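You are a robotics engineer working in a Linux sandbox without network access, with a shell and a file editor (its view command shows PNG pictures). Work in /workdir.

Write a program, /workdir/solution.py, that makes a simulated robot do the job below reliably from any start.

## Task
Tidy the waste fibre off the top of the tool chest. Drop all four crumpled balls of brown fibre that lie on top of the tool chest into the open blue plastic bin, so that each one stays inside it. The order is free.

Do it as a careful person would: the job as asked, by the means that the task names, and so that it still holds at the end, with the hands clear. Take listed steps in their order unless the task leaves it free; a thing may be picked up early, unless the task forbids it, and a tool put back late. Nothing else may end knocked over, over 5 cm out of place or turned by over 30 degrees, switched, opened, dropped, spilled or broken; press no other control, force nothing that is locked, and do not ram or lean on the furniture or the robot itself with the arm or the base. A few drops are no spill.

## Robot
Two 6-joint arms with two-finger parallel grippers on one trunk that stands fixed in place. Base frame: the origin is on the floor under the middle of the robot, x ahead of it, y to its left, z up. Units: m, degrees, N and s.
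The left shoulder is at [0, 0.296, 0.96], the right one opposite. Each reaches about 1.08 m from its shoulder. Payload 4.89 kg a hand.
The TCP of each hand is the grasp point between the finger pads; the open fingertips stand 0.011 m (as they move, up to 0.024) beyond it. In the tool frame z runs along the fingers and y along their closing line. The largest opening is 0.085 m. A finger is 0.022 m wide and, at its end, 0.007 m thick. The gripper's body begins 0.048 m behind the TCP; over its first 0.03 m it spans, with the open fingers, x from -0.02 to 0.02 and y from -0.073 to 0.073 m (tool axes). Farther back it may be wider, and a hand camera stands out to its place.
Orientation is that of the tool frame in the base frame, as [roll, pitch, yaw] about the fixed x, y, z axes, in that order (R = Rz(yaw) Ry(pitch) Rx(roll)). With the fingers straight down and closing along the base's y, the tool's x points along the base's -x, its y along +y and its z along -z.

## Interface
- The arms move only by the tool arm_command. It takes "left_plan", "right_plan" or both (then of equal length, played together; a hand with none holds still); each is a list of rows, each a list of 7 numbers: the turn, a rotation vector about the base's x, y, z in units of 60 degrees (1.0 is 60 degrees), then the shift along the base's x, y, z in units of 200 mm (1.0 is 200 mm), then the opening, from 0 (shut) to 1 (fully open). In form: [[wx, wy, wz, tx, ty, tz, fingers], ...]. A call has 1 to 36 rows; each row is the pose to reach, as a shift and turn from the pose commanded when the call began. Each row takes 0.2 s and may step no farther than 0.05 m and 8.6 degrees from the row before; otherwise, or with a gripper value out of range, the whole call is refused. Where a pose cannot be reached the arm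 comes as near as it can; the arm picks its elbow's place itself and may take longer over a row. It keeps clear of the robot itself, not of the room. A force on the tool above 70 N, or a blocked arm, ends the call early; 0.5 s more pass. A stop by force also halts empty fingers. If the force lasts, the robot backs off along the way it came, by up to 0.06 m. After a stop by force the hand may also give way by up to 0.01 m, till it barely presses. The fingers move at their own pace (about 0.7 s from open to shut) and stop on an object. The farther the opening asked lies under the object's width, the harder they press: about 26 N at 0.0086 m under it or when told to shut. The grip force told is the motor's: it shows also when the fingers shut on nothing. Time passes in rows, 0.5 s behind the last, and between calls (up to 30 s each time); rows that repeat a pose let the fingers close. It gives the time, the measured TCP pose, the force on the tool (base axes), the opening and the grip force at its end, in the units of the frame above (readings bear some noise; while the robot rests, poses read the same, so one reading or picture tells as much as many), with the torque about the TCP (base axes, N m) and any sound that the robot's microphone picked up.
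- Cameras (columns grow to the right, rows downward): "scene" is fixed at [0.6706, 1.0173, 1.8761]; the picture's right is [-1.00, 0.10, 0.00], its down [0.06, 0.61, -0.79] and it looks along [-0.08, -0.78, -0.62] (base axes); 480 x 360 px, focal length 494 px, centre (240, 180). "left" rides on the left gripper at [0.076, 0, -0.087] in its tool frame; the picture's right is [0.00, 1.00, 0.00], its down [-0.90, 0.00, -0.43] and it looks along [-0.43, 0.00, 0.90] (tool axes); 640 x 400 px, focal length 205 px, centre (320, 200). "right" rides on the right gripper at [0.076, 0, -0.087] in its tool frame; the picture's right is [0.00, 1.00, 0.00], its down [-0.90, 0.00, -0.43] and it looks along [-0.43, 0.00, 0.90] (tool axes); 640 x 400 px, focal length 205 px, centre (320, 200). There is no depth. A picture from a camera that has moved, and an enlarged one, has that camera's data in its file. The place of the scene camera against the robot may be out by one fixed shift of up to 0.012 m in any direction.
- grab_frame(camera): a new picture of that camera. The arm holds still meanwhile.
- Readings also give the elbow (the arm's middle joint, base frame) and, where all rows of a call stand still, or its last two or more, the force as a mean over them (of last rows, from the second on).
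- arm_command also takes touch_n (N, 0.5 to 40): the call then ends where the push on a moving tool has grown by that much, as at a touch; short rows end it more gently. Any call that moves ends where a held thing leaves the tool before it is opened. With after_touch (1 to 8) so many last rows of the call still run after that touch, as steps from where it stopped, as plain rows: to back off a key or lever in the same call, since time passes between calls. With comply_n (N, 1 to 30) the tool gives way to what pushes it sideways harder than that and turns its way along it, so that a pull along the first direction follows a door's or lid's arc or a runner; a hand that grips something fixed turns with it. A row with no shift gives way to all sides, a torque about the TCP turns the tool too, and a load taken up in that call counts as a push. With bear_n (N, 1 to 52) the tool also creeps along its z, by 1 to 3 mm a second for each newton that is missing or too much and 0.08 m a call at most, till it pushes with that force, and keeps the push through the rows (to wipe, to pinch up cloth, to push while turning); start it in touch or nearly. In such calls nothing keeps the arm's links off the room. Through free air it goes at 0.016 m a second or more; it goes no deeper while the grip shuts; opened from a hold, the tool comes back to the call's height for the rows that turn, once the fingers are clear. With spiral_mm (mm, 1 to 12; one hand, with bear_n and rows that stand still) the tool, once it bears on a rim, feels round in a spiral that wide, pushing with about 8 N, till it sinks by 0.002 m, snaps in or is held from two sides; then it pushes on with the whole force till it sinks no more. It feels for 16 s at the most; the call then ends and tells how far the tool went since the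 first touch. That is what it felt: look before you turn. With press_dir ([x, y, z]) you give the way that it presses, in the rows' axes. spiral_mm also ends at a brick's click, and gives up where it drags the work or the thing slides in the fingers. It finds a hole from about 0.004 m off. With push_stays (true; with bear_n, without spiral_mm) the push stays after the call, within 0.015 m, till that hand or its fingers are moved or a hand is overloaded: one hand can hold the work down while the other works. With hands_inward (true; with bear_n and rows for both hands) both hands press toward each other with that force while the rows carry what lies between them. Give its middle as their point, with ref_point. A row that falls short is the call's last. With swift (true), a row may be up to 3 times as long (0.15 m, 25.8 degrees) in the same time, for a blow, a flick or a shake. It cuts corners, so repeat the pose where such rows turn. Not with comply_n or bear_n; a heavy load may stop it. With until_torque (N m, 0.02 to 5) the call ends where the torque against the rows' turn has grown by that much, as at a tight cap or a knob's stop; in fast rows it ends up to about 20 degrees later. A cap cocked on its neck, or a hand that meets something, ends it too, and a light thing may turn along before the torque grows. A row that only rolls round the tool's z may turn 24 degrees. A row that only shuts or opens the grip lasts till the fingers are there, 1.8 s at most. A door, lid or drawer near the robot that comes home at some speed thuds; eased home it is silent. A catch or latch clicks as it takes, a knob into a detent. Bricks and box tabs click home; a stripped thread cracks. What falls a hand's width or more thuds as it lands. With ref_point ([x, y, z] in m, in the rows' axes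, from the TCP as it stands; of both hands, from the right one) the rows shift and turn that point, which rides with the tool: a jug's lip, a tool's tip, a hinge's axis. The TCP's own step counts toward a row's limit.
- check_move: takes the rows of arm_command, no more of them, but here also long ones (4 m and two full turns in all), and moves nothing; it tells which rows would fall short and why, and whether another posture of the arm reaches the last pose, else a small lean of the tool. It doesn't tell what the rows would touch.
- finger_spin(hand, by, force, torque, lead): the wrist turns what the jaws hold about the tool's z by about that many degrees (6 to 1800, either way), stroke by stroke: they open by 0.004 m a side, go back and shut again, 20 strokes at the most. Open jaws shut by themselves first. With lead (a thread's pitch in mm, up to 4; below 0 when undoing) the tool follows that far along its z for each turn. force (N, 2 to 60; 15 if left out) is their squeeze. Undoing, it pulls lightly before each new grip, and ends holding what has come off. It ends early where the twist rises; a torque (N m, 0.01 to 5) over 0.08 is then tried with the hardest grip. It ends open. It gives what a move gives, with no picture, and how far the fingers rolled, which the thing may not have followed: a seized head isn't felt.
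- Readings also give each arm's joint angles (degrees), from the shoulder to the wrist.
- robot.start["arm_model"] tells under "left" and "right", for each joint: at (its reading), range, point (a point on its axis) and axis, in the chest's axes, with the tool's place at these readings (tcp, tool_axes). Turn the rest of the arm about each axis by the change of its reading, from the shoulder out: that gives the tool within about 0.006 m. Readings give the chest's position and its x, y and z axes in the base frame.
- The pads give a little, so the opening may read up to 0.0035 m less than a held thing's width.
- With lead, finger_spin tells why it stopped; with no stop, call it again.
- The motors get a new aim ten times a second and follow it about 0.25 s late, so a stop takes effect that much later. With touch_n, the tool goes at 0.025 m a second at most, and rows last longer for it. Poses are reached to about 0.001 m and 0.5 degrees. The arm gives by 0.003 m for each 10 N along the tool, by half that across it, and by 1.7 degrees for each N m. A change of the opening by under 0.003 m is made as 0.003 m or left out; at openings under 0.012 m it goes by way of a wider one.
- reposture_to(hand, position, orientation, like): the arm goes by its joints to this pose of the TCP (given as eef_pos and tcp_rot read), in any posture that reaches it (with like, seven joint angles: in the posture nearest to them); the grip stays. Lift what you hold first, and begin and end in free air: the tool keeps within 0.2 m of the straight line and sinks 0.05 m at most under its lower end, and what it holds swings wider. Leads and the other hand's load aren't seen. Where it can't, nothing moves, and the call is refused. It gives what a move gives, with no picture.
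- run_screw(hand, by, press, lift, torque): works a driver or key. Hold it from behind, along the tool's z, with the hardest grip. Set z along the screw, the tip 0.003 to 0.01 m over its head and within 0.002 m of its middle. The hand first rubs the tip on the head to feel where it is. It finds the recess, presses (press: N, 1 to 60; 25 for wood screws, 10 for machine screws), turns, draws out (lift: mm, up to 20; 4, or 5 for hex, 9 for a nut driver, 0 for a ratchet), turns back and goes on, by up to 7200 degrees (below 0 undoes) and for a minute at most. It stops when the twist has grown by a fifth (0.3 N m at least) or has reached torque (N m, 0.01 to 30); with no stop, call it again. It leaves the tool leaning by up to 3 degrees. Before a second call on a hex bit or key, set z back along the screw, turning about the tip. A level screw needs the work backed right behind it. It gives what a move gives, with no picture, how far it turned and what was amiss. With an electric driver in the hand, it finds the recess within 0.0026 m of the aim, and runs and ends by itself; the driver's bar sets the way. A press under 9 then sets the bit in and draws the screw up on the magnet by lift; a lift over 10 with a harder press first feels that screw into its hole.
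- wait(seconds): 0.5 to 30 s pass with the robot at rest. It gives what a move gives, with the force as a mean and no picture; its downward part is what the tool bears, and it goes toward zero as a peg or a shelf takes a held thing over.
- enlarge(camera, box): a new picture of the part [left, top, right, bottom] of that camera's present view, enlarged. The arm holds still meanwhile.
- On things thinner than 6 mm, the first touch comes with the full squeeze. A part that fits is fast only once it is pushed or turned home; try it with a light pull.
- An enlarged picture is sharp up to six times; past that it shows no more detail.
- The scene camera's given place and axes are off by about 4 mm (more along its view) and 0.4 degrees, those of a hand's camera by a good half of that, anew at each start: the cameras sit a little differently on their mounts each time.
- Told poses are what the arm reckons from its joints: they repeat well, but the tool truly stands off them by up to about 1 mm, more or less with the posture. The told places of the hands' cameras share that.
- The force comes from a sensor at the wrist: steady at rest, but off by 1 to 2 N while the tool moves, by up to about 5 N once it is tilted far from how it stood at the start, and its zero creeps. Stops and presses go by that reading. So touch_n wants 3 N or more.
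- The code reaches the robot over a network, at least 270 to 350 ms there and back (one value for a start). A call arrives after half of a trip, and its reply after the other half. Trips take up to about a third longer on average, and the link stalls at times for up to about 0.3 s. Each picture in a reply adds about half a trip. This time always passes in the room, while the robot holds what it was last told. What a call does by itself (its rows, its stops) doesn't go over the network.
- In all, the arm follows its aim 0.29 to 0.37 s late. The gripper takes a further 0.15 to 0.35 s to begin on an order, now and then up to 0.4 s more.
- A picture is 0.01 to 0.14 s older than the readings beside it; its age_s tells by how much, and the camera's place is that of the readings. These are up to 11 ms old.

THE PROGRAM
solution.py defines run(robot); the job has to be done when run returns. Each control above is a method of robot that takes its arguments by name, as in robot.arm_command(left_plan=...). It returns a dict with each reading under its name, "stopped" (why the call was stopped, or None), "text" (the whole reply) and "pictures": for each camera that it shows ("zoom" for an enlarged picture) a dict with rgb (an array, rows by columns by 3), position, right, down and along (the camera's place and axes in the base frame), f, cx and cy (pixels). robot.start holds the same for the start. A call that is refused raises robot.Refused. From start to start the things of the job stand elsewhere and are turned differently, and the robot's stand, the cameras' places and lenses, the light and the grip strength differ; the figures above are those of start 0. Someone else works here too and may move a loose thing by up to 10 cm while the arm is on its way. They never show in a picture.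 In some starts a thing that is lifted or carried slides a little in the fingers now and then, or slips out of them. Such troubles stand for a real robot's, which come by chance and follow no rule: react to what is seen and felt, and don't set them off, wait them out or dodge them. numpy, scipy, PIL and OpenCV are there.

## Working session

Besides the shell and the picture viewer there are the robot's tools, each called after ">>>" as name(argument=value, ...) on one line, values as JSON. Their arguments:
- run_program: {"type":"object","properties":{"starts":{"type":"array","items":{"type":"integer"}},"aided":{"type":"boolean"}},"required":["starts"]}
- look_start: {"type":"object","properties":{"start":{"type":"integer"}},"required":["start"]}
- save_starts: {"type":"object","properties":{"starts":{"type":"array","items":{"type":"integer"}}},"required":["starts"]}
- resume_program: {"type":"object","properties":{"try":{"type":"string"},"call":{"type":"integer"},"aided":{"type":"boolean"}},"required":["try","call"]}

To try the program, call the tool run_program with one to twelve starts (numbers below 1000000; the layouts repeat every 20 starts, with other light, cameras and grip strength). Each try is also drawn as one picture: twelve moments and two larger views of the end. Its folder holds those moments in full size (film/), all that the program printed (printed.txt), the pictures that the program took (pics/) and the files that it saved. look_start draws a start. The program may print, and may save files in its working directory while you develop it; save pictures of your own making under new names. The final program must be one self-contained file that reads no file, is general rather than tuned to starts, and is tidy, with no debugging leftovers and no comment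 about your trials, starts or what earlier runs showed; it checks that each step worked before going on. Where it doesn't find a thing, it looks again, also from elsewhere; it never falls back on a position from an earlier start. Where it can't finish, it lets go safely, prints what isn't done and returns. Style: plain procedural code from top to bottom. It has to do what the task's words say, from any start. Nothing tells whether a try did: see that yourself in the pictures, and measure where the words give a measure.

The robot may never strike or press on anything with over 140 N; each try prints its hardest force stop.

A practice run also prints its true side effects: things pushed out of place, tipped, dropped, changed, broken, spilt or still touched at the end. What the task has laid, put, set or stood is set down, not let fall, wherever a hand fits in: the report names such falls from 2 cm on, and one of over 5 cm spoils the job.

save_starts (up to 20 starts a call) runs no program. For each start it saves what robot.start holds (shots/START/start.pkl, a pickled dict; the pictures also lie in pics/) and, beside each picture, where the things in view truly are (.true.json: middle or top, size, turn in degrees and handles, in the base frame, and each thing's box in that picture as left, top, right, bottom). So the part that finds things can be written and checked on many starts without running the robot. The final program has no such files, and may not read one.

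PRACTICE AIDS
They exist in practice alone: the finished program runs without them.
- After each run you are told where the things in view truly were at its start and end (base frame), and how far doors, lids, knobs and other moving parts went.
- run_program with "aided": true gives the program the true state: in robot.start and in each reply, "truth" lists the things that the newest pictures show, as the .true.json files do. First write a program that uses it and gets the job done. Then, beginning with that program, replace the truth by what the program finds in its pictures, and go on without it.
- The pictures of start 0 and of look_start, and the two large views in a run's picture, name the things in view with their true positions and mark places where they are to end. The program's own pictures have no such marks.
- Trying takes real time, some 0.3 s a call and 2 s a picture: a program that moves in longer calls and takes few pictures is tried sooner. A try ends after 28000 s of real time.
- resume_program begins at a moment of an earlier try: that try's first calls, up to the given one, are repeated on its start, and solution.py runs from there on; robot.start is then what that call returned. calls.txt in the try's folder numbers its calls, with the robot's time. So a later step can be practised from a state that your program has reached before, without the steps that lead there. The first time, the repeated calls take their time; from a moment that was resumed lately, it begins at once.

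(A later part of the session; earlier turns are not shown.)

>>> run_program(starts=[1311,1412])

```text
start 1311: the program ran to its end; ended at 355 s after 164 calls; force stops 0; side effects: none; picture: runs/010_start1311/film.png
truly, at the start (base frame, m): matted fibre clump middle [0.707, -0.063, 0.987], turned -83.0 degrees; parts bin middle [0.662, 0.07, 1.022], turned 92.0 degrees; matted fibre clump middle [0.917, -0.072, 0.985], turned 146.0 degrees; matted fibre clump middle [0.641, 0.331, 0.982], turned -71.0 degrees; matted fibre clump middle [0.84, 0.229, 0.985], turned -40.0 degrees
truly, at the end (base frame, m): matted fibre clump middle [0.686, 0.044, 0.991], turned -62.0 degrees; parts bin middle [0.662, 0.07, 1.022], turned 92.0 degrees; matted fibre clump middle [0.682, 0.111, 0.992], turned 5.0 degrees; matted fibre clump middle [0.64, 0.068, 0.986], turned -105.0 degrees; matted fibre clump middle [0.725, 0.101, 0.979], turned -5.0 degrees
truly, parts that move: top tool chest drawer slides from 0 (shut) to 375 (open) mm: 0 at the start, 0 to 0 on the way, 0 at the end; second tool chest drawer slides from 0 (shut) to 375 (open) mm: 0 at the start, 0 to 0 on the way, 0 at the end; third tool chest drawer slides from 0 (shut) to 375 (open) mm: 0 at the start, 0 to 0 on the way, 0 at the end; fourth tool chest drawer slides from 0 (shut) to 375 (open) mm: 0 at the start, 0 to 0 on the way, 0 at the end
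Done: all four balls are in the bin.

start 1412: the program ran to its end; ended at 382 s after 180 calls; force stops 0; side effects: none; picture: runs/010_start1412/film.png
truly, at the start (base frame, m): matted fibre clump middle [0.535, -0.164, 0.987], turned 62.0 degrees; parts bin middle [0.675, 0.153, 1.022], turned -156.0 degrees; matted fibre clump middle [0.599, -0.078, 0.985], turned 92.0 degrees; matted fibre clump middle [0.617, 0.352, 0.982], turned -78.0 degrees; matted fibre clump middle [0.866, 0.215, 0.985], turned -164.0 degrees
truly, at the end (base frame, m): matted fibre clump middle [0.692, 0.111, 0.981], turned 125.0 degrees; parts bin middle [0.673, 0.154, 1.022], turned -156.0 degrees; matted fibre clump middle [0.634, 0.172, 0.989], turned 137.0 degrees; matted fibre clump middle [0.674, 0.165, 0.98], turned 8.0 degrees; matted fibre clump middle [0.729, 0.141, 0.978], turned -125.0 degrees
truly, parts that move: top tool chest drawer slides from 0 (shut) to 375 (open) mm: 0 at the start, 0 to 0 on the way, 0 at the end; second tool chest drawer slides from 0 (shut) to 375 (open) mm: 0 at the start, 0 to 0 on the way, 0 at the end; third tool chest drawer slides from 0 (shut) to 375 (open) mm: 0 at the start, 0 to 0 on the way, 0 at the end; fourth tool chest drawer slides from 0 (shut) to 375 (open) mm: 0 at the start, 0 to 0 on the way, 0 at the end
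Done: all four balls are in the bin.
```

```bash
cd /workdir && python dev/ev.py runs/010_; for s in 1311 1412; do grep -B12 -A8 "^set_down" runs/010_start$s/trace.txt | cut -c1-220; echo; done
```

```text
== runs/010_start1311 Done: all four balls are in the bin.
   look#5 plan_release -> None 0.0s
   look#6 cmd t=89.6 l [ 0.58  -0.14   0.988 -0.3   -0.099 -0.1  ] w=0.0428 F=[0.4, 0.2, 1.2] stopped in row 16 (left hand): the force on the tool changed by as much as was asked; the commanded pose now lies on the row's line, as far along as t 
   look#6 set_down -> None 0.6s
   look#6 set_down -> None 0.6s
   look#29 cmd t=325.0 r [  0.669   0.054   1.051   0.148  -0.167 -75.   ] w=0.0407 F=[-0.5, 0.3, 0.5] stopped in row 18 (right hand): the force on the tool changed by as much as was asked; the commanded pose now lies on the row's line, as far along as  
   grips 0.0432/1.7N 0.0412/-0.2N 0.0453/0.2N 0.0407/0.3N 0.0407/-0.7N
== runs/010_start1412 Done: all four balls are in the bin.
   look#5 plan_release -> None 0.0s
   look#6 cmd t=91.6 l [ 0.549  0.011  0.987  0.1   -0.3    0.   ] w=0.0459 F=[-0.4, 0.9, 0.6] stopped in row 17 (left hand): the force on the tool changed by as much as was asked; the commanded pose now lies on the row's line, as far along as t 
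   look#6 set_down -> None 0.6s
   look#6 set_down -> None 0.6s
   look#33 cmd t=351.5 l [ 0.698  0.15   1.052  0.316 -0.019 15.   ] w=0.0385 F=[-0.4, 1.4, 0.5] stopped in row 18 (left hand): the force on the tool changed by as much as was asked; the commanded pose now lies on the row's line, as far along as t 
   grips 0.0462/0.6N 0.0459/2.7N 0.0414/0.9N 0.0444/0.2N 0.0385/0.5N
   cmd t=69.6 l [  0.644   0.335   1.155   0.037   0.137 -60.   ] w=0.0428 F=[-0.2, 0.4, -0.4]  
pick -> True 1.1s
plan_release -> None 0.0s
drop -> None 0.0s
plan_free_place -> ('left', array([ 0.58 , -0.14 ,  1.014,  0.   ,  0.   ,  0.   ])) 0.0s
   cmd t=71.0 r [ 0.54  -0.38   1.4   -0.079 -6.     0.195] w=0.0849 F=[-0.2, -0.1, -0.7]  
   cmd t=77.0 l [ 0.58  -0.14   1.155  0.2    0.2   -0.1  ] w=0.0428 F=[-0.2, 0.3, 0.1]  
 look#6 lrs bin [  0.662   0.076 272.5  ]  pipe [0.943 0.288] loose [ 0.72  -0.059]a41 [ 0.919 -0.056]a36 [0.845 0.247]a30 binned 0.5s
   cmd t=85.5 l [ 0.58  -0.14   1.014  0.2   -0.2   -0.1  ] w=0.0428 F=[-0.1, -0.4, 0.3]  
   cmd t=89.6 l [ 0.58  -0.14   0.988 -0.3   -0.099 -0.1  ] w=0.0428 F=[0.4, 0.2, 1.2] stopped in row 16 (left hand): the force on the tool changed by as much as was asked; the commanded pose now lies on the row's line, 
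   cmd t=91.7 l [ 0.58  -0.14   0.988 -0.3   -0.099 -0.1  ] w=0.0851 F=[0.2, 0.1, 0.7]  
   cmd t=95.1 l [ 0.58  -0.14   1.155 -0.3   -0.199 -0.101] w=0.0851 F=[0.0, 0.0, -0.7]  
set_down -> None 0.6s
   cmd t=99.6 l [ 0.56   0.23   1.4    0.211 -6.     0.11 ] w=0.0851 F=[0.2, -0.5, -0.7]  
   cmd t=102.3 r [ 0.56  -0.19   1.4   -0.079 -6.     0.195] w=0.0849 F=[-0.1, -0.5, -1.2]  
find_top -> 0.9564565088425874 0.2s
 look#7 lrs bin [ 0.663  0.072 92.   ]  pipe [0.937 0.29 ] loose [ 0.916 -0.074]a33 [ 0.715 -0.063]a37 [ 0.584 -0.139]a38 [0.842 0.229]a31 binned 0.4s
plan_grasp -> hand=right pose=[  0.916  -0.074   0.988  -0.    -24.      0.   ] opening=0.085 cost=58.908 room=0.017 0.2s
plan_grasp -> hand=right pose=[ 0.715 -0.063  0.988  8.     0.    75.   ] opening=0.085 cost=43.14 room=0.016 0.5s
plan_grasp -> hand=right pose=[ 0.584 -0.139  0.988  0.     0.     0.   ] opening=0.085 cost=31.624 room=0.025 0.2s
plan_grasp -> hand=left pose=[ 0.842  0.229  0.988 -0.    -8.     0.   ] opening=0.085 cost=39.025 room=0.021 0.2s

   cmd t=72.5 l [  0.617   0.356   1.155  -0.167  -0.148 -75.   ] w=0.0462 F=[-0.1, 0.8, 0.1]  
pick -> True 1.2s
plan_release -> None 0.0s
drop -> None 0.0s
plan_free_place -> ('left', array([0.55 , 0.01 , 1.014, 0.   , 0.   , 0.   ])) 0.0s
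   cmd t=73.9 r [ 0.54  -0.38   1.4   -0.1   -6.    -0.005] w=0.0847 F=[0.1, 0.0, 0.2]  
   cmd t=78.8 l [ 0.55   0.01   1.155 -0.2    0.2   -0.1  ] w=0.0462 F=[-0.5, 1.8, 0.6]  
 look#6 lrs bin [  0.676   0.157 203.5  ]  pipe [0.839 0.371] loose [0.864 0.226]a32 [ 0.53  -0.164]a35 [ 0.582 -0.073]a33 binned 0.5s
   cmd t=87.4 l [ 0.55   0.01   1.014 -0.    -0.2   -0.1  ] w=0.0462 F=[-0.2, 1.1, 0.5]  
   cmd t=91.6 l [ 0.549  0.011  0.987  0.1   -0.3    0.   ] w=0.0459 F=[-0.4, 0.9, 0.6] stopped in row 17 (left hand): the force on the tool changed by as much as was asked; the commanded pose now lies on the row's line,
   cmd t=94.4 l [ 0.549  0.01   0.987 -0.1    0.1    0.   ] w=0.0851 F=[-0.6, 0.5, 0.2]  
   cmd t=97.8 l [ 0.549  0.01   1.155 -0.1    0.1    0.   ] w=0.0851 F=[-0.1, 0.9, 0.0]  
set_down -> None 0.6s
   cmd t=101.7 l [ 0.56   0.23   1.4    0.08  -5.7   -0.195] w=0.0851 F=[-0.5, 0.0, -0.5]  
   cmd t=104.5 r [ 0.56  -0.19   1.4   -0.1   -6.    -0.005] w=0.0847 F=[-0.2, -0.1, -0.4]  
find_top -> 0.9535472975059368 0.2s
 look#7 lrs bin [  0.673   0.155 203.5  ]  pipe [0.838 0.369] loose [0.545 0.012]a46 [0.86  0.221]a32 [ 0.593 -0.072]a35 [ 0.528 -0.164]a31 binned 0.4s
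plan_grasp -> hand=left pose=[0.545 0.012 0.988 0.    0.    0.   ] opening=0.085 cost=40.731 room=0.022 0.3s
plan_grasp -> hand=left pose=[  0.86    0.221   0.988  -0.     -8.    -15.   ] opening=0.085 cost=42.925 room=0.018 0.2s
plan_grasp -> hand=left pose=[  0.593  -0.072   0.988   0.      0.    -45.   ] opening=0.085 cost=36.096 room=0.025 0.3s
plan_grasp -> hand=right pose=[ 0.528 -0.164  0.988  0.     0.     0.   ] opening=0.085 cost=33.549 room=0.025 0.3s
```

```bash
cd /workdir && cat dev/main.py dev/tail.py > solution.py && python -m py_compile solution.py && df -h . | tail -1 && du -sh runs
```

```text
/dev/vda        252G  4.2G   77G   6% /
2.8G	runs
```

>>> run_program(starts=[2013,2114,2215,2316,2417,2518,2619,2700,2801,2902,3003,3104])

```text
start 2013: the program ran to its end; ended at 301 s after 137 calls; force stops 0; side effects: none; picture: runs/011_start2013/film.png
truly, at the start (base frame, m): matted fibre clump middle [0.538, -0.269, 0.987], turned -119.0 degrees; parts bin middle [0.705, -0.034, 1.022], turned 109.0 degrees; matted fibre clump middle [0.822, -0.285, 0.985], turned -35.0 degrees; matted fibre clump middle [0.702, 0.2, 0.982], turned 39.0 degrees; matted fibre clump middle [0.881, 0.135, 0.985], turned 32.0 degrees
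truly, at the end (base frame, m): matted fibre clump middle [0.722, -0.03, 0.979], turned 139.0 degrees; parts bin middle [0.705, -0.034, 1.022], turned 109.0 degrees; matted fibre clump middle [0.657, -0.055, 0.987], turned -155.0 degrees; matted fibre clump middle [0.683, 0.002, 0.993], turned -40.0 degrees; matted fibre clump middle [0.7, -0.082, 0.991], turned -29.0 degrees
truly, parts that move: top tool chest drawer slides from 0 (shut) to 375 (open) mm: 0 at the start, 0 to 0 on the way, 0 at the end; second tool chest drawer slides from 0 (shut) to 375 (open) mm: 0 at the start, 0 to 0 on the way, 0 at the end; third tool chest drawer slides from 0 (shut) to 375 (open) mm: 0 at the start, 0 to 0 on the way, 0 at the end; fourth tool chest drawer slides from 0 (shut) to 375 (open) mm: 0 at the start, 0 to 0 on the way, 0 at the end
Done: all four balls are in the bin.

start 2114: the program ran to its end; ended at 310 s after 141 calls; force stops 0; side effects: none; picture: runs/011_start2114/film.png
truly, at the start (base frame, m): matted fibre clump middle [0.573, -0.28, 0.987], turned -155.0 degrees; parts bin middle [0.59, 0.027, 1.022], turned -11.0 degrees; matted fibre clump middle [0.754, -0.146, 0.985], turned 24.0 degrees; matted fibre clump middle [0.493, 0.271, 0.982], turned 114.0 degrees; matted fibre clump middle [0.62, 0.276, 0.985], turned -68.0 degrees
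truly, at the end (base frame, m): matted fibre clump middle [0.623, 0.024, 0.991], turned -94.0 degrees; parts bin middle [0.59, 0.027, 1.022], turned -11.0 degrees; matted fibre clump middle [0.554, 0.014, 0.979], turned -147.0 degrees; matted fibre clump middle [0.573, 0.047, 0.986], turned 140.0 degrees; matted fibre clump middle [0.605, -0.013, 0.979], turned -138.0 degrees
truly, parts that move: top tool chest drawer slides from 0 (shut) to 375 (open) mm: 0 at the start, 0 to 0 on the way, 0 at the end; second tool chest drawer slides from 0 (shut) to 375 (open) mm: 0 at the start, 0 to 0 on the way, 0 at the end; third tool chest drawer slides from 0 (shut) to 375 (open) mm: 0 at the start, 0 to 0 on the way, 0 at the end
Done: all four balls are in the bin.

start 2215: the program ran to its end; ended at 309 s after 141 calls; force stops 0; side effects: none; picture: runs/011_start2215/film.png
truly, at the start (base frame, m): matted fibre clump middle [0.499, -0.045, 0.987], turned 96.0 degrees; parts bin middle [0.739, -0.036, 1.022], turned 105.0 degrees; matted fibre clump middle [0.849, -0.192, 0.985], turned -26.0 degrees; matted fibre clump middle [0.549, 0.27, 0.982], turned -161.0 degrees; matted fibre clump middle [0.663, 0.21, 0.985], turned -62.0 degrees
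truly, at the end (base frame, m): matted fibre clump middle [0.748, -0.07, 0.979], turned -42.0 degrees; parts bin middle [0.739, -0.036, 1.022], turned 105.0 degrees; matted fibre clump middle [0.703, -0.03, 0.979], turned 93.0 degrees; matted fibre clump middle [0.772, 0.003, 0.986], turned -107.0 degrees; matted fibre clump middle [0.687, -0.076, 0.978], turned 93.0 degrees
truly, parts that move: top tool chest drawer slides from 0 (shut) to 375 (open) mm: 0 at the start, 0 to 0 on the way, 0 at the end; second tool chest drawer slides from 0 (shut) to 375 (open) mm: 0 at the start, 0 to 0 on the way, 0 at the end; third tool chest drawer slides from 0 (shut) to 375 (open) mm: 0 at the start, 0 to 0 on the way, 0 at the end; fourth tool chest drawer slides from 0 (shut) to 375 (open) mm: 0 at the start, 0 to 0 on the way, 0 at the end
Done: all four balls are in the bin.

start 2316: the program ran to its end; ended at 366 s after 173 calls; force stops 0; side effects: none; picture: runs/011_start2316/film.png
truly, at the start (base frame, m): matted fibre clump middle [0.72, -0.186, 0.987], turned -82.0 degrees; parts bin middle [0.584, 0.018, 1.022], turned -68.0 degrees; matted fibre clump middle [0.626, -0.168, 0.985], turned -115.0 degrees; matted fibre clump middle [0.512, 0.23, 0.982], turned -138.0 degrees; matted fibre clump middle [0.603, 0.245, 0.985], turned -166.0 degrees
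truly, at the end (base frame, m): matted fibre clump middle [0.572, -0.002, 0.991], turned -4.0 degrees; parts bin middle [0.584, 0.018, 1.022], turned -68.0 degrees; matted fibre clump middle [0.58, 0.062, 0.987], turned -146.0 degrees; matted fibre clump middle [0.614, 0.015, 0.986], turned -110.0 degrees; matted fibre clump middle [0.533, 0.03, 0.989], turned 159.0 degrees
truly, parts that move: top tool chest drawer slides from 0 (shut) to 375 (open) mm: 0 at the start, 0 to 0 on the way, 0 at the end; second tool chest drawer slides from 0 (shut) to 375 (open) mm: 0 at the start, 0 to 0 on the way, 0 at the end; third tool chest drawer slides from 0 (shut) to 375 (open) mm: 0 at the start, 0 to 0 on the way, 0 at the end; fourth tool chest drawer slides from 0 (shut) to 375 (open) mm: 0 at the start, 0 to 0 on the way, 0 at the end
Done: all four balls are in the bin.

start 2417: the program ran to its end; ended at 328 s after 149 calls; force stops 0; side effects: none; picture: runs/011_start2417/film.png
truly, at the start (base frame, m): matted fibre clump middle [0.845, -0.208, 0.987], turned -17.0 degrees; parts bin middle [0.628, 0.174, 1.022], turned -70.0 degrees; matted fibre clump middle [0.581, -0.274, 0.985], turned 57.0 degrees; matted fibre clump middle [0.498, -0.005, 0.982], turned 60.0 degrees; matted fibre clump middle [0.827, 0.32, 0.985], turned 159.0 degrees
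truly, at the end (base frame, m): matted fibre clump middle [0.645, 0.18, 1.014], turned -32.0 degrees; parts bin middle [0.628, 0.174, 1.022], turned -70.0 degrees; matted fibre clump middle [0.594, 0.194, 0.989], turned 71.0 degrees; matted fibre clump middle [0.609, 0.136, 0.986], turned 41.0 degrees; matted fibre clump middle [0.676, 0.197, 0.989], turned -93.0 degrees
truly, parts that move: top tool chest drawer slides from 0 (shut) to 375 (open) mm: 0 at the start, 0 to 0 on the way, 0 at the end; second tool chest drawer slides from 0 (shut) to 375 (open) mm: 0 at the start, 0 to 0 on the way, 0 at the end; third tool chest drawer slides from 0 (shut) to 375 (open) mm: 0 at the start, 0 to 0 on the way, 0 at the end; fourth tool chest drawer slides from 0 (shut) to 375 (open) mm: 0 at the start, 0 to 0 on the way, 0 at the end
Done: all four balls are in the bin.

start 2518: the program ran to its end; ended at 298 s after 137 calls; force stops 0; side effects: none; picture: runs/011_start2518/film.png
truly, at the start (base frame, m): matted fibre clump middle [0.53, -0.212, 0.987], turned -118.0 degrees; parts bin middle [0.589, -0.088, 1.022], turned -92.0 degrees; matted fibre clump middle [0.789, -0.218, 0.985], turned -128.0 degrees; matted fibre clump middle [0.636, 0.108, 0.982], turned -41.0 degrees; matted fibre clump middle [0.53, 0.043, 0.985], turned 7.0 degrees
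truly, at the end (base frame, m): matted fibre clump middle [0.515, -0.09, 0.979], turned 95.0 degrees; parts bin middle [0.589, -0.088, 1.022], turned -92.0 degrees; matted fibre clump middle [0.566, -0.096, 0.993], turned 163.0 degrees; matted fibre clump middle [0.592, -0.061, 0.986], turned -48.0 degrees; matted fibre clump middle [0.588, -0.131, 0.997], turned -18.0 degrees
truly, parts that move: top tool chest drawer slides from 0 (shut) to 375 (open) mm: 0 at the start, 0 to 0 on the way, 0 at the end; second tool chest drawer slides from 0 (shut) to 375 (open) mm: 0 at the start, 0 to 0 on the way, 0 at the end; third tool chest drawer slides from 0 (shut) to 375 (open) mm: 0 at the start, 0 to 0 on the way, 0 at the end; fourth tool chest drawer slides from 0 (shut) to 375 (open) mm: 0 at the start, 0 to 0 on the way, 0 at the end
Done: all four balls are in the bin.

start 2619: the program ran to its end; ended at 347 s after 151 calls; force stops 0; side effects: none; picture: runs/011_start2619/film.png
truly, at the start (base frame, m): matted fibre clump middle [0.562, -0.164, 0.987], turned 28.0 degrees; parts bin middle [0.765, 0.053, 1.022], turned -179.0 degrees; matted fibre clump middle [0.699, -0.258, 0.985], turned -121.0 degrees; matted fibre clump middle [0.596, 0.208, 0.982], turned -70.0 degrees; matted fibre clump middle [0.615, 0.292, 0.985], turned -29.0 degrees
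truly, at the end (base frame, m): matted fibre clump middle [0.787, 0.033, 0.984], turned -140.0 degrees; parts bin middle [0.762, 0.052, 1.022], turned -179.0 degrees; matted fibre clump middle [0.738, 0.051, 1.031], turned -38.0 degrees; matted fibre clump middle [0.745, 0.074, 0.986], turned -19.0 degrees
truly, parts that move: top tool chest drawer slides from 0 (shut) to 375 (open) mm: 0 at the start, 0 to 0 on the way, 0 at the end; second tool chest drawer slides from 0 (shut) to 375 (open) mm: 0 at the start, 0 to 0 on the way, 0 at the end; third tool chest drawer slides from 0 (shut) to 375 (open) mm: 0 at the start, 0 to 0 on the way, 0 at the end; fourth tool chest drawer slides from 0 (shut) to 375 (open) mm: 0 at the start, 0 to 0 on the way, 0 at the end
Done: all four balls are in the bin.

start 2700: the program ran to its end; ended at 301 s after 145 calls; force stops 0; side effects: none; picture: runs/011_start2700/film.png
truly, at the start (base frame, m): matted fibre clump middle [0.588, -0.246, 0.987], turned -18.0 degrees; parts bin middle [0.63, -0.002, 1.022], turned -81.0 degrees; matted fibre clump middle [0.814, -0.19, 0.985], turned -106.0 degrees; matted fibre clump middle [0.649, 0.175, 0.982], turned 104.0 degrees; matted fibre clump middle [0.658, 0.313, 0.985], turned 178.0 degrees
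truly, at the end (base frame, m): matted fibre clump middle [0.628, 0.028, 0.991], turned -69.0 degrees; parts bin middle [0.63, -0.002, 1.022], turned -81.0 degrees; matted fibre clump middle [0.65, -0.038, 0.987], turned -21.0 degrees; matted fibre clump middle [0.612, -0.048, 0.986], turned 79.0 degrees; matted fibre clump middle [0.71, -0.022, 0.978], turned -156.0 degrees
truly, parts that move: top tool chest drawer slides from 0 (shut) to 375 (open) mm: 0 at the start, 0 to 0 on the way, 0 at the end; second tool chest drawer slides from 0 (shut) to 375 (open) mm: 0 at the start, 0 to 0 on the way, 0 at the end; third tool chest drawer slides from 0 (shut) to 375 (open) mm: 0 at the start, 0 to 0 on the way, 0 at the end
Done: all four balls are in the bin.

start 2801: the program ran to its end; ended at 327 s after 149 calls; force stops 0; side effects: none; picture: runs/011_start2801/film.png
truly, at the start (base frame, m): matted fibre clump middle [0.807, -0.241, 0.987], turned 97.0 degrees; parts bin middle [0.814, 0.006, 1.022], turned -92.0 degrees; matted fibre clump middle [0.873, -0.113, 0.985], turned 0.0 degrees; matted fibre clump middle [0.669, 0.145, 0.982], turned 38.0 degrees; matted fibre clump middle [0.625, 0.252, 0.985], turned 78.0 degrees
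truly, at the end (base frame, m): matted fibre clump middle [0.86, 0.047, 0.984], turned -70.0 degrees; parts bin middle [0.814, 0.006, 1.022], turned -92.0 degrees; matted fibre clump middle [0.804, 0.017, 0.979], turned -74.0 degrees; matted fibre clump middle [0.774, -0.022, 0.984], turned 0.0 degrees; matted fibre clump middle [0.827, -0.042, 0.989], turned -150.0 degrees
truly, parts that move: top tool chest drawer slides from 0 (shut) to 375 (open) mm: 0 at the start, 0 to 0 on the way, 0 at the end; second tool chest drawer slides from 0 (shut) to 375 (open) mm: 0 at the start, 0 to 0 on the way, 0 at the end; third tool chest drawer slides from 0 (shut) to 375 (open) mm: 0 at the start, 0 to 0 on the way, 0 at the end; fourth tool chest drawer slides from 0 (shut) to 375 (open) mm: 0 at the start, 0 to 0 on the way, 0 at the end
Done: all four balls are in the bin.

start 2902: the program ran to its end; ended at 314 s after 138 calls; force stops 0; side effects: none; picture: runs/011_start2902/film.png
truly, at the start (base frame, m): matted fibre clump middle [0.53, -0.224, 0.987], turned 143.0 degrees; parts bin middle [0.759, 0.019, 1.022], turned -160.0 degrees; matted fibre clump middle [0.707, -0.194, 0.985], turned -67.0 degrees; matted fibre clump middle [0.53, 0.243, 0.982], turned -17.0 degrees; matted fibre clump middle [0.62, 0.23, 0.985], turned -21.0 degrees
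truly, at the end (base frame, m): matted fibre clump middle [0.764, 0.003, 0.991], turned -126.0 degrees; parts bin middle [0.759, 0.019, 1.022], turned -160.0 degrees; matted fibre clump middle [0.778, 0.066, 0.989], turned -71.0 degrees; matted fibre clump middle [0.718, 0.038, 0.983], turned -17.0 degrees; matted fibre clump middle [0.774, -0.065, 0.983], turned -64.0 degrees
truly, parts that move: top tool chest drawer slides from 0 (shut) to 375 (open) mm: 0 at the start, 0 to 0 on the way, 0 at the end; second tool chest drawer slides from 0 (shut) to 375 (open) mm: 0 at the start, 0 to 0 on the way, 0 at the end; third tool chest drawer slides from 0 (shut) to 375 (open) mm: 0 at the start, 0 to 0 on the way, 0 at the end; fourth tool chest drawer slides from 0 (shut) to 375 (open) mm: 0 at the start, 0 to 0 on the way, 0 at the end
Done: all four balls are in the bin.

start 3003: the program ran to its end; ended at 315 s after 145 calls; force stops 0; side effects: none; picture: runs/011_start3003/film.png
truly, at the start (base frame, m): matted fibre clump middle [0.641, -0.111, 0.987], turned -90.0 degrees; parts bin middle [0.644, 0.058, 1.022], turned -83.0 degrees; matted fibre clump middle [0.596, -0.228, 0.985], turned -124.0 degrees; matted fibre clump middle [0.502, 0.251, 0.982], turned 19.0 degrees; matted fibre clump middle [0.612, 0.248, 0.985], turned -147.0 degrees
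truly, at the end (base frame, m): matted fibre clump middle [0.687, 0.057, 0.991], turned -41.0 degrees; parts bin middle [0.644, 0.058, 1.022], turned -83.0 degrees; matted fibre clump middle [0.628, 0.085, 0.987], turned 21.0 degrees; matted fibre clump middle [0.657, 0.027, 0.986], turned 68.0 degrees; matted fibre clump middle [0.574, 0.048, 0.989], turned -91.0 degrees
truly, parts that move: top tool chest drawer slides from 0 (shut) to 375 (open) mm: 0 at the start, 0 to 0 on the way, 0 at the end; second tool chest drawer slides from 0 (shut) to 375 (open) mm: 0 at the start, 0 to 0 on the way, 0 at the end; third tool chest drawer slides from 0 (shut) to 375 (open) mm: 0 at the start, 0 to 0 on the way, 0 at the end; fourth tool chest drawer slides from 0 (shut) to 375 (open) mm: 0 at the start, 0 to 0 on the way, 0 at the end
Done: all four balls are in the bin.

start 3104: the program ran to its end; ended at 327 s after 142 calls; force stops 0; side effects: none; picture: runs/011_start3104/film.png
truly, at the start (base frame, m): matted fibre clump middle [0.564, -0.049, 0.987], turned -144.0 degrees; parts bin middle [0.765, -0.046, 1.022], turned 0.0 degrees; matted fibre clump middle [0.634, -0.318, 0.985], turned 173.0 degrees; matted fibre clump middle [0.505, 0.182, 0.982], turned 96.0 degrees; matted fibre clump middle [0.668, 0.194, 0.985], turned -67.0 degrees
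truly, at the end (base frame, m): matted fibre clump middle [0.728, -0.051, 0.991], turned 176.0 degrees; parts bin middle [0.765, -0.046, 1.022], turned 0.0 degrees; matted fibre clump middle [0.778, -0.05, 0.979], turned 78.0 degrees; matted fibre clump middle [0.798, -0.116, 0.986], turned -67.0 degrees; matted fibre clump middle [0.726, -0.11, 0.983], turned -2.0 degrees
truly, parts that move: top tool chest drawer slides from 0 (shut) to 375 (open) mm: 0 at the start, 0 to 0 on the way, 0 at the end; second tool chest drawer slides from 0 (shut) to 375 (open) mm: 0 at the start, 0 to 0 on the way, 0 at the end; third tool chest drawer slides from 0 (shut) to 375 (open) mm: 0 at the start, 0 to 0 on the way, 0 at the end
Done: all four balls are in the bin.
```

```bash
cd /workdir && python dev/ev.py runs/011_; grep -v "^plan_grasp\|^find_top" runs/011_start2619/trace.txt | cut -c1-230 | sed -n 14,200p | grep -v "w=0.085"; python - <<'E'
import pickle,numpy as np,cv2
L=pickle.load(open('runs/011_start2619/log.pkl','rb'))
ims=[]
for l in L[-4:]:
    row=[cv2.resize(l['pics'][c]['rgb'],(640,400)) if c in l['pics'] else np.zeros((400,640,3),np.uint8) for c in ('left','right','scene')]
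    ims.append(np.hstack(row))
cv2.imwrite('dev/x.png',np.vstack(ims)[...,::-1])
E
```

```text
== runs/011_start2013 Done: all four balls are in the bin.
   look#24 cmd t=267.9 l [  0.693  -0.039   1.044  -0.063  -0.31  -30.   ] w=0.0387 F=[1.3, -0.6, 1.8] stopped in row 19 (left hand): the force on the tool changed by as much as was asked; the commanded pose now lies on the row's line, as far along as t 
   grips 0.046/2.1N 0.0464/-0.3N 0.0451/0.5N 0.0392/0.5N
== runs/011_start2114 Done: all four balls are in the bin.
   look#13 cmd t=154.3 l [  0.607   0.      1.027  -0.223   0.013 -29.8  ] w=0.0379 F=[-0.4, -0.2, 1.0] stopped in row 21 (left hand): the force on the tool changed by as much as was asked; the commanded pose now lies on the row's line, as far along as t 
   grips 0.0404/0.5N 0.0384/0.6N 0.046/0.5N 0.046/0.5N
== runs/011_start2215 Done: all four balls are in the bin.
   grips 0.0376/-0.1N 0.0425/0.2N 0.0416/1.3N 0.0416/-0.1N
== runs/011_start2316 Done: all four balls are in the bin.
   look#18 pick -> False 1.3s
   grips 0.0407/0.4N 0.0388/0.8N 0.0/-0.3N 0.0456/0.9N 0.0464/2.7N
== runs/011_start2417 Done: all four balls are in the bin.
   look#20 cmd t=230.2 l [ 0.611  0.149  1.014 -7.8   -0.014 90.1  ] w=0.0368 F=[0.5, 0.6, 1.1] stopped in row 22 (left hand): the force on the tool changed by as much as was asked; the commanded pose now lies on the row's line, as far along as t 
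   grips 0.0444/0.0N 0.0405/2.3N 0.0435/0.7N 0.0388/0.4N
== runs/011_start2518 Done: all four balls are in the bin.
   grips 0.0495/0.6N 0.0398/0.1N 0.0472/1.6N 0.0523/3.0N
== runs/011_start2619 Done: all four balls are in the bin.
   grips 0.0384/0.0N 0.0405/0.6N 0.0396/0.8N 0.0416/0.1N
== runs/011_start2700 Done: all four balls are in the bin.
   grips 0.0393/0.8N 0.0405/-0.1N 0.04/0.1N 0.0532/0.6N
== runs/011_start2801 Done: all four balls are in the bin.
   grips 0.04/-0.3N 0.0464/0.6N 0.0447/0.3N 0.0531/0.0N
== runs/011_start2902 Done: all four balls are in the bin.
   grips 0.0407/3.1N 0.0384/0.1N 0.0444/0.1N 0.0524/0.3N
== runs/011_start3003 Done: all four balls are in the bin.
   grips 0.0388/-0.1N 0.0388/1.9N 0.0464/3.0N 0.0416/0.4N
== runs/011_start3104 Done: all four balls are in the bin.
   look#19 cmd t=228.2 r [ 0.76  -0.069  1.047  0.014 -0.223 30.1  ] w=0.052 F=[0.4, 0.4, 1.0] stopped in row 18 (right hand): the force on the tool changed by as much as was asked; the commanded pose now lies on the row's line, as far along as  
   grips 0.044/0.6N 0.0393/3.1N 0.0524/2.4N 0.0381/0.1N
 look#2 lrs bin [  0.769   0.053 181.   ]  pipe [0.928 0.243] loose [ 0.697 -0.267]a37 [0.601 0.207]a39 [ 0.557 -0.165]a33 [0.618 0.292]a28 binned 0.5s
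   cmd t=50.4 l [ 0.618  0.293  1.155 -0.071 -0.071 45.   ] w=0.0848 F=[-0.4, 0.7, 0.3]  
 look#3 lrs bin [  0.767   0.051 180.5  ]  pipe [0.927 0.243] loose [ 0.698 -0.267]a35 [ 0.557 -0.165]a35 [0.599 0.208]a38 [0.616 0.294]a28 binned 0.4s
   cmd t=54.4 l [ 0.616  0.293  1.155 -0.124  0.186 60.3  ] w=0.0848 F=[0.0, 0.4, -0.3]  
   cmd t=59.6 l [ 0.616  0.293  1.053 -0.124  0.186 60.2  ] w=0.0848 F=[-0.3, 0.9, 0.4]  
 look#4 lr bin [  0.768   0.05  180.5  ]  pipe [0.927 0.243] loose [ 0.698 -0.267]a36 [ 0.558 -0.165]a35 [0.599 0.207]a37 [0.616 0.295]a31 binned 0.4s
   cmd t=65.2 l [ 0.616  0.294  0.988  0.259 -0.151 59.7  ] w=0.0848 F=[0.0, 0.5, 0.1]  
 look#5 l bin [  0.768   0.05  180.5  ]  pipe [0.927 0.243] loose [0.616 0.293]a32 [0.598 0.211]a38 [ 0.698 -0.267]a36 [ 0.558 -0.165]a35 binned 0.1s
reach_in -> True 0.6s
   cmd t=71.0 l [ 0.616  0.294  0.988  0.259 -0.151 59.7  ] w=0.0384 F=[0.0, 0.8, 0.0]  
   cmd t=74.2 l [ 0.615  0.293  1.155  0.259 -0.151 59.7  ] w=0.0384 F=[-0.4, 0.4, -0.3]  
pick -> True 1.2s
plan_release -> [ 0.75   0.056  1.013  0.     0.    15.   ] 0.6s
   cmd t=78.8 l [ 0.75   0.055  1.155  0.026 -0.097 15.   ] w=0.0384 F=[-0.4, 0.8, 0.0]  
 look#6 lrs bin [  0.769   0.055 180.   ]  pipe [0.927 0.243] loose [ 0.7   -0.257]a38 [0.603 0.201]a33 [ 0.558 -0.165]a36 binned 0.5s
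   cmd t=88.3 l [ 0.75   0.056  1.013 -0.     0.    15.   ] w=0.0384 F=[-0.6, 0.6, 0.3]  
 look#7 r bin [  0.769   0.055 180.   ]  pipe [0.927 0.243] loose [0.599 0.202]a31 [ 0.698 -0.267]a37 [ 0.558 -0.165]a36 binned 0.2s
   cmd t=91.1 l [ 0.75   0.056  1.013 -0.     0.    15.   ] w=0.0608 F=[-0.5, 0.4, 0.4]  
   cmd t=94.1 l [ 0.75   0.056  1.155 -0.     0.    15.   ] w=0.0608 F=[-0.4, 0.4, 0.0]  
   cmd t=96.1 l [ 0.75   0.056  1.155 -0.     0.    15.1  ] w=0.0848 F=[-0.3, 0.5, 0.3]  
drop -> None 1.4s
   cmd t=100.1 l [ 0.56  0.23  1.4  -0.2  -5.6  -0.01] w=0.0848 F=[-0.3, 0.1, 0.2]  
 look#8 lrs bin [  0.769   0.052 182.5  ]  pipe [0.928 0.243] loose [ 0.698 -0.266]a37 [0.601 0.207]a39 [ 0.558 -0.165]a32 binned 0.5s
   cmd t=112.6 l [  0.6     0.207   1.155   0.037   0.137 -60.   ] w=0.0848 F=[-0.3, 0.9, 0.2]  
 look#9 lrs bin [  0.769   0.056 180.5  ]  pipe [0.926 0.242] loose [ 0.698 -0.268]a37 [0.599 0.206]a38 [ 0.557 -0.165]a35 binned 0.5s
   cmd t=116.4 l [  0.599   0.206   1.155   0.037   0.137 -60.   ] w=0.0848 F=[-0.5, 0.7, 0.1]  
   cmd t=121.6 l [  0.598   0.206   1.053  -0.023  -0.36  -59.999] w=0.0848 F=[-0.4, 0.6, 0.2]  
 look#10 lr bin [  0.769   0.057 181.   ]  pipe [0.926 0.242] loose [ 0.698 -0.268]a38 [0.598 0.208]a37 [ 0.558 -0.165]a35 binned 0.4s
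   cmd t=127.3 l [  0.6     0.206   0.988   0.037   0.137 -60.   ] w=0.0848 F=[-0.1, 1.0, 0.4]  
 look#11 l bin [  0.769   0.057 181.   ]  pipe [0.926 0.242] loose [0.596 0.211]a37 [ 0.698 -0.268]a38 [ 0.558 -0.165]a35 binned 0.1s
reach_in -> True 0.6s
   cmd t=132.2 l [  0.599   0.206   0.988   0.036   0.137 -59.9  ] w=0.0405 F=[-0.3, 0.6, 0.6]  
   cmd t=135.5 l [  0.599   0.206   1.155  -0.014   0.223 -59.9  ] w=0.0405 F=[-0.3, 0.6, 0.0]  
pick -> True 1.4s
plan_release -> [  0.751   0.062   1.013   0.      0.    -15.   ] 0.6s
   cmd t=139.5 l [  0.751   0.063   1.154   0.412  -0.008 -15.2  ] w=0.0405 F=[-0.7, 0.3, 0.2]  
 look#12 lrs bin [  0.768   0.053 180.   ]  pipe [0.928 0.243] loose [ 0.698 -0.267]a37 [ 0.563 -0.155]a37 binned a14 0.5s
   cmd t=149.0 l [  0.751   0.063   1.013  -0.123  -0.07  -15.2  ] w=0.0405 F=[0.0, 0.8, 0.7]  
 look#13 r bin [  0.77    0.058 180.   ]  pipe [0.928 0.243] loose [ 0.698 -0.267]a37 [ 0.557 -0.165]a35 binned a14 0.3s
   cmd t=151.8 l [  0.751   0.063   1.013  -0.097   0.026 -15.2  ] w=0.0629 F=[-0.3, 0.6, 0.4]  
   cmd t=154.8 l [  0.751   0.063   1.155  -0.123  -0.07  -15.2  ] w=0.0629 F=[-0.7, 0.6, -0.3]  
drop -> None 1.4s
 look#14 lrs bin [  0.766   0.053 181.5  ]  pipe [0.928 0.243] loose [ 0.698 -0.265]a37 [ 0.558 -0.165]a32 binned a13 0.6s
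 look#15 lrs bin [  0.766   0.051 181.   ]  pipe [0.927 0.242] loose [ 0.697 -0.251]a32 [ 0.559 -0.165]a32 binned a16 0.5s
 look#16 lr bin [  0.767   0.051 180.   ]  pipe [0.927 0.242] loose [ 0.679 -0.243]a32 [ 0.562 -0.165]a35 binned a16 0.4s
 look#17 r bin [  0.767   0.051 180.   ]  pipe [0.927 0.242] loose [ 0.679 -0.243]a32 [ 0.56  -0.166]a34 binned a16 0.1s
reach_in -> True 0.6s
   cmd t=192.6 r [ 0.559 -0.165  0.988  0.1    8.1   -0.007] w=0.0396 F=[0.6, 0.1, 0.8]  
   cmd t=196.0 r [ 0.582 -0.166  1.154  0.1    8.1   -0.007] w=0.0396 F=[0.5, 1.2, -0.2]  
pick -> True 1.4s
plan_release -> [ 0.749  0.037  1.039  4.    -6.928  0.   ] 0.9s
   cmd t=200.9 r [ 0.75   0.037  1.155  3.709 -6.89   0.223] w=0.0396 F=[1.1, 0.2, 0.1]  
 look#18 lrs bin [  0.765   0.051 180.5  ]  pipe [0.928 0.242] loose [ 0.699 -0.253]a29 binned a10 a31 0.5s
   cmd t=209.2 r [ 0.749  0.037  1.04   4.198 -6.895  0.153] w=0.0396 F=[0.9, 0.9, 1.4]  
 look#19 l bin [  0.765   0.05  180.5  ]  pipe [0.928 0.242] loose [ 0.703 -0.263]a31 binned a10 a30 0.3s
   cmd t=212.2 r [ 0.749  0.037  1.04   4.198 -6.895  0.153] w=0.062 F=[0.7, 0.7, 1.2]  
   cmd t=214.8 r [ 0.749  0.036  1.155  4.198 -6.895  0.153] w=0.062 F=[0.9, 0.9, -0.4]  
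drop -> None 1.7s
 look#20 lrs bin [  0.766   0.052 180.5  ]  pipe [0.928 0.243] loose [ 0.699 -0.266]a37 binned a17 a21 0.5s
 look#21 lrs bin [  0.766   0.054 181.5  ]  pipe [0.928 0.243] loose [ 0.697 -0.266]a34 binned a35 0.5s
 look#22 lr bin [  0.766   0.052 181.5  ]  pipe [0.928 0.243] loose [ 0.696 -0.264]a35 binned a18 a18 0.4s
 look#23 r bin [  0.766   0.052 181.5  ]  pipe [0.928 0.243] loose [ 0.696 -0.263]a35 binned a18 a18 0.1s
reach_in -> True 0.6s
   cmd t=251.9 r [  0.697  -0.266   0.988  -0.087  -0.05  -60.3  ] w=0.0416 F=[0.7, 1.1, 0.1]  
   cmd t=255.3 r [  0.697  -0.266   1.155  -0.062   0.31  -60.3  ] w=0.0416 F=[0.3, 0.4, -0.1]  
pick -> True 1.3s
plan_release -> [ 0.748  0.037  1.039  4.    -6.928  0.   ] 1.1s
   cmd t=260.7 r [ 0.749  0.038  1.155  4.186 -6.902  0.053] w=0.0416 F=[1.1, 0.6, -0.1]  
 look#24 lrs bin [  0.765   0.052 180.5  ]  pipe [0.928 0.242] loose binned a25 a31 a9 0.5s
   cmd t=269.0 r [ 0.749  0.037  1.041  4.186 -6.802  0.05 ] w=0.0416 F=[1.0, 0.6, 4.4]  
 look#25 l bin [  0.765   0.052 180.5  ]  pipe [0.928 0.243] loose binned a25 a29 a9 0.3s
   cmd t=271.8 r [ 0.748  0.037  1.039  4.186 -6.802  0.05 ] w=0.0636 F=[0.9, 0.2, 0.0]  
   cmd t=274.4 r [ 0.748  0.037  1.155  4.186 -6.802  0.05 ] w=0.0636 F=[0.2, 0.1, -0.3]  
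drop -> None 1.9s
 look#26 lrs bin [  0.766   0.051 181.5  ]  pipe [0.928 0.243] loose binned a16 a21 0.5s
plan_look -> ('left', array([  0.728,   0.117,   1.213,   0.   ,   0.   , 120.   ])) 0.0s
 look#27 lrs bin [  0.763   0.051 181.5  ]  pipe [0.928 0.243] loose binned a30 a31 a34 0.5s
plan_look -> ('left', array([  0.834,   0.274,   1.206,  -0.   ,  -8.   , 135.   ])) 0.0s
 look#28 lrs bin [  0.765   0.05  181.   ]  pipe [0.928 0.243] loose binned a29 a29 a32 0.5s
plan_look -> ('right', array([   0.833,   -0.227,    1.204,    4.   ,   -6.928, -135.   ])) 0.0s
 look#29 lrs bin [  0.766   0.056 180.   ]  pipe [0.928 0.242] loose binned a29 a24 a28 a26 0.5s
Done: all four balls are in the bin.
```

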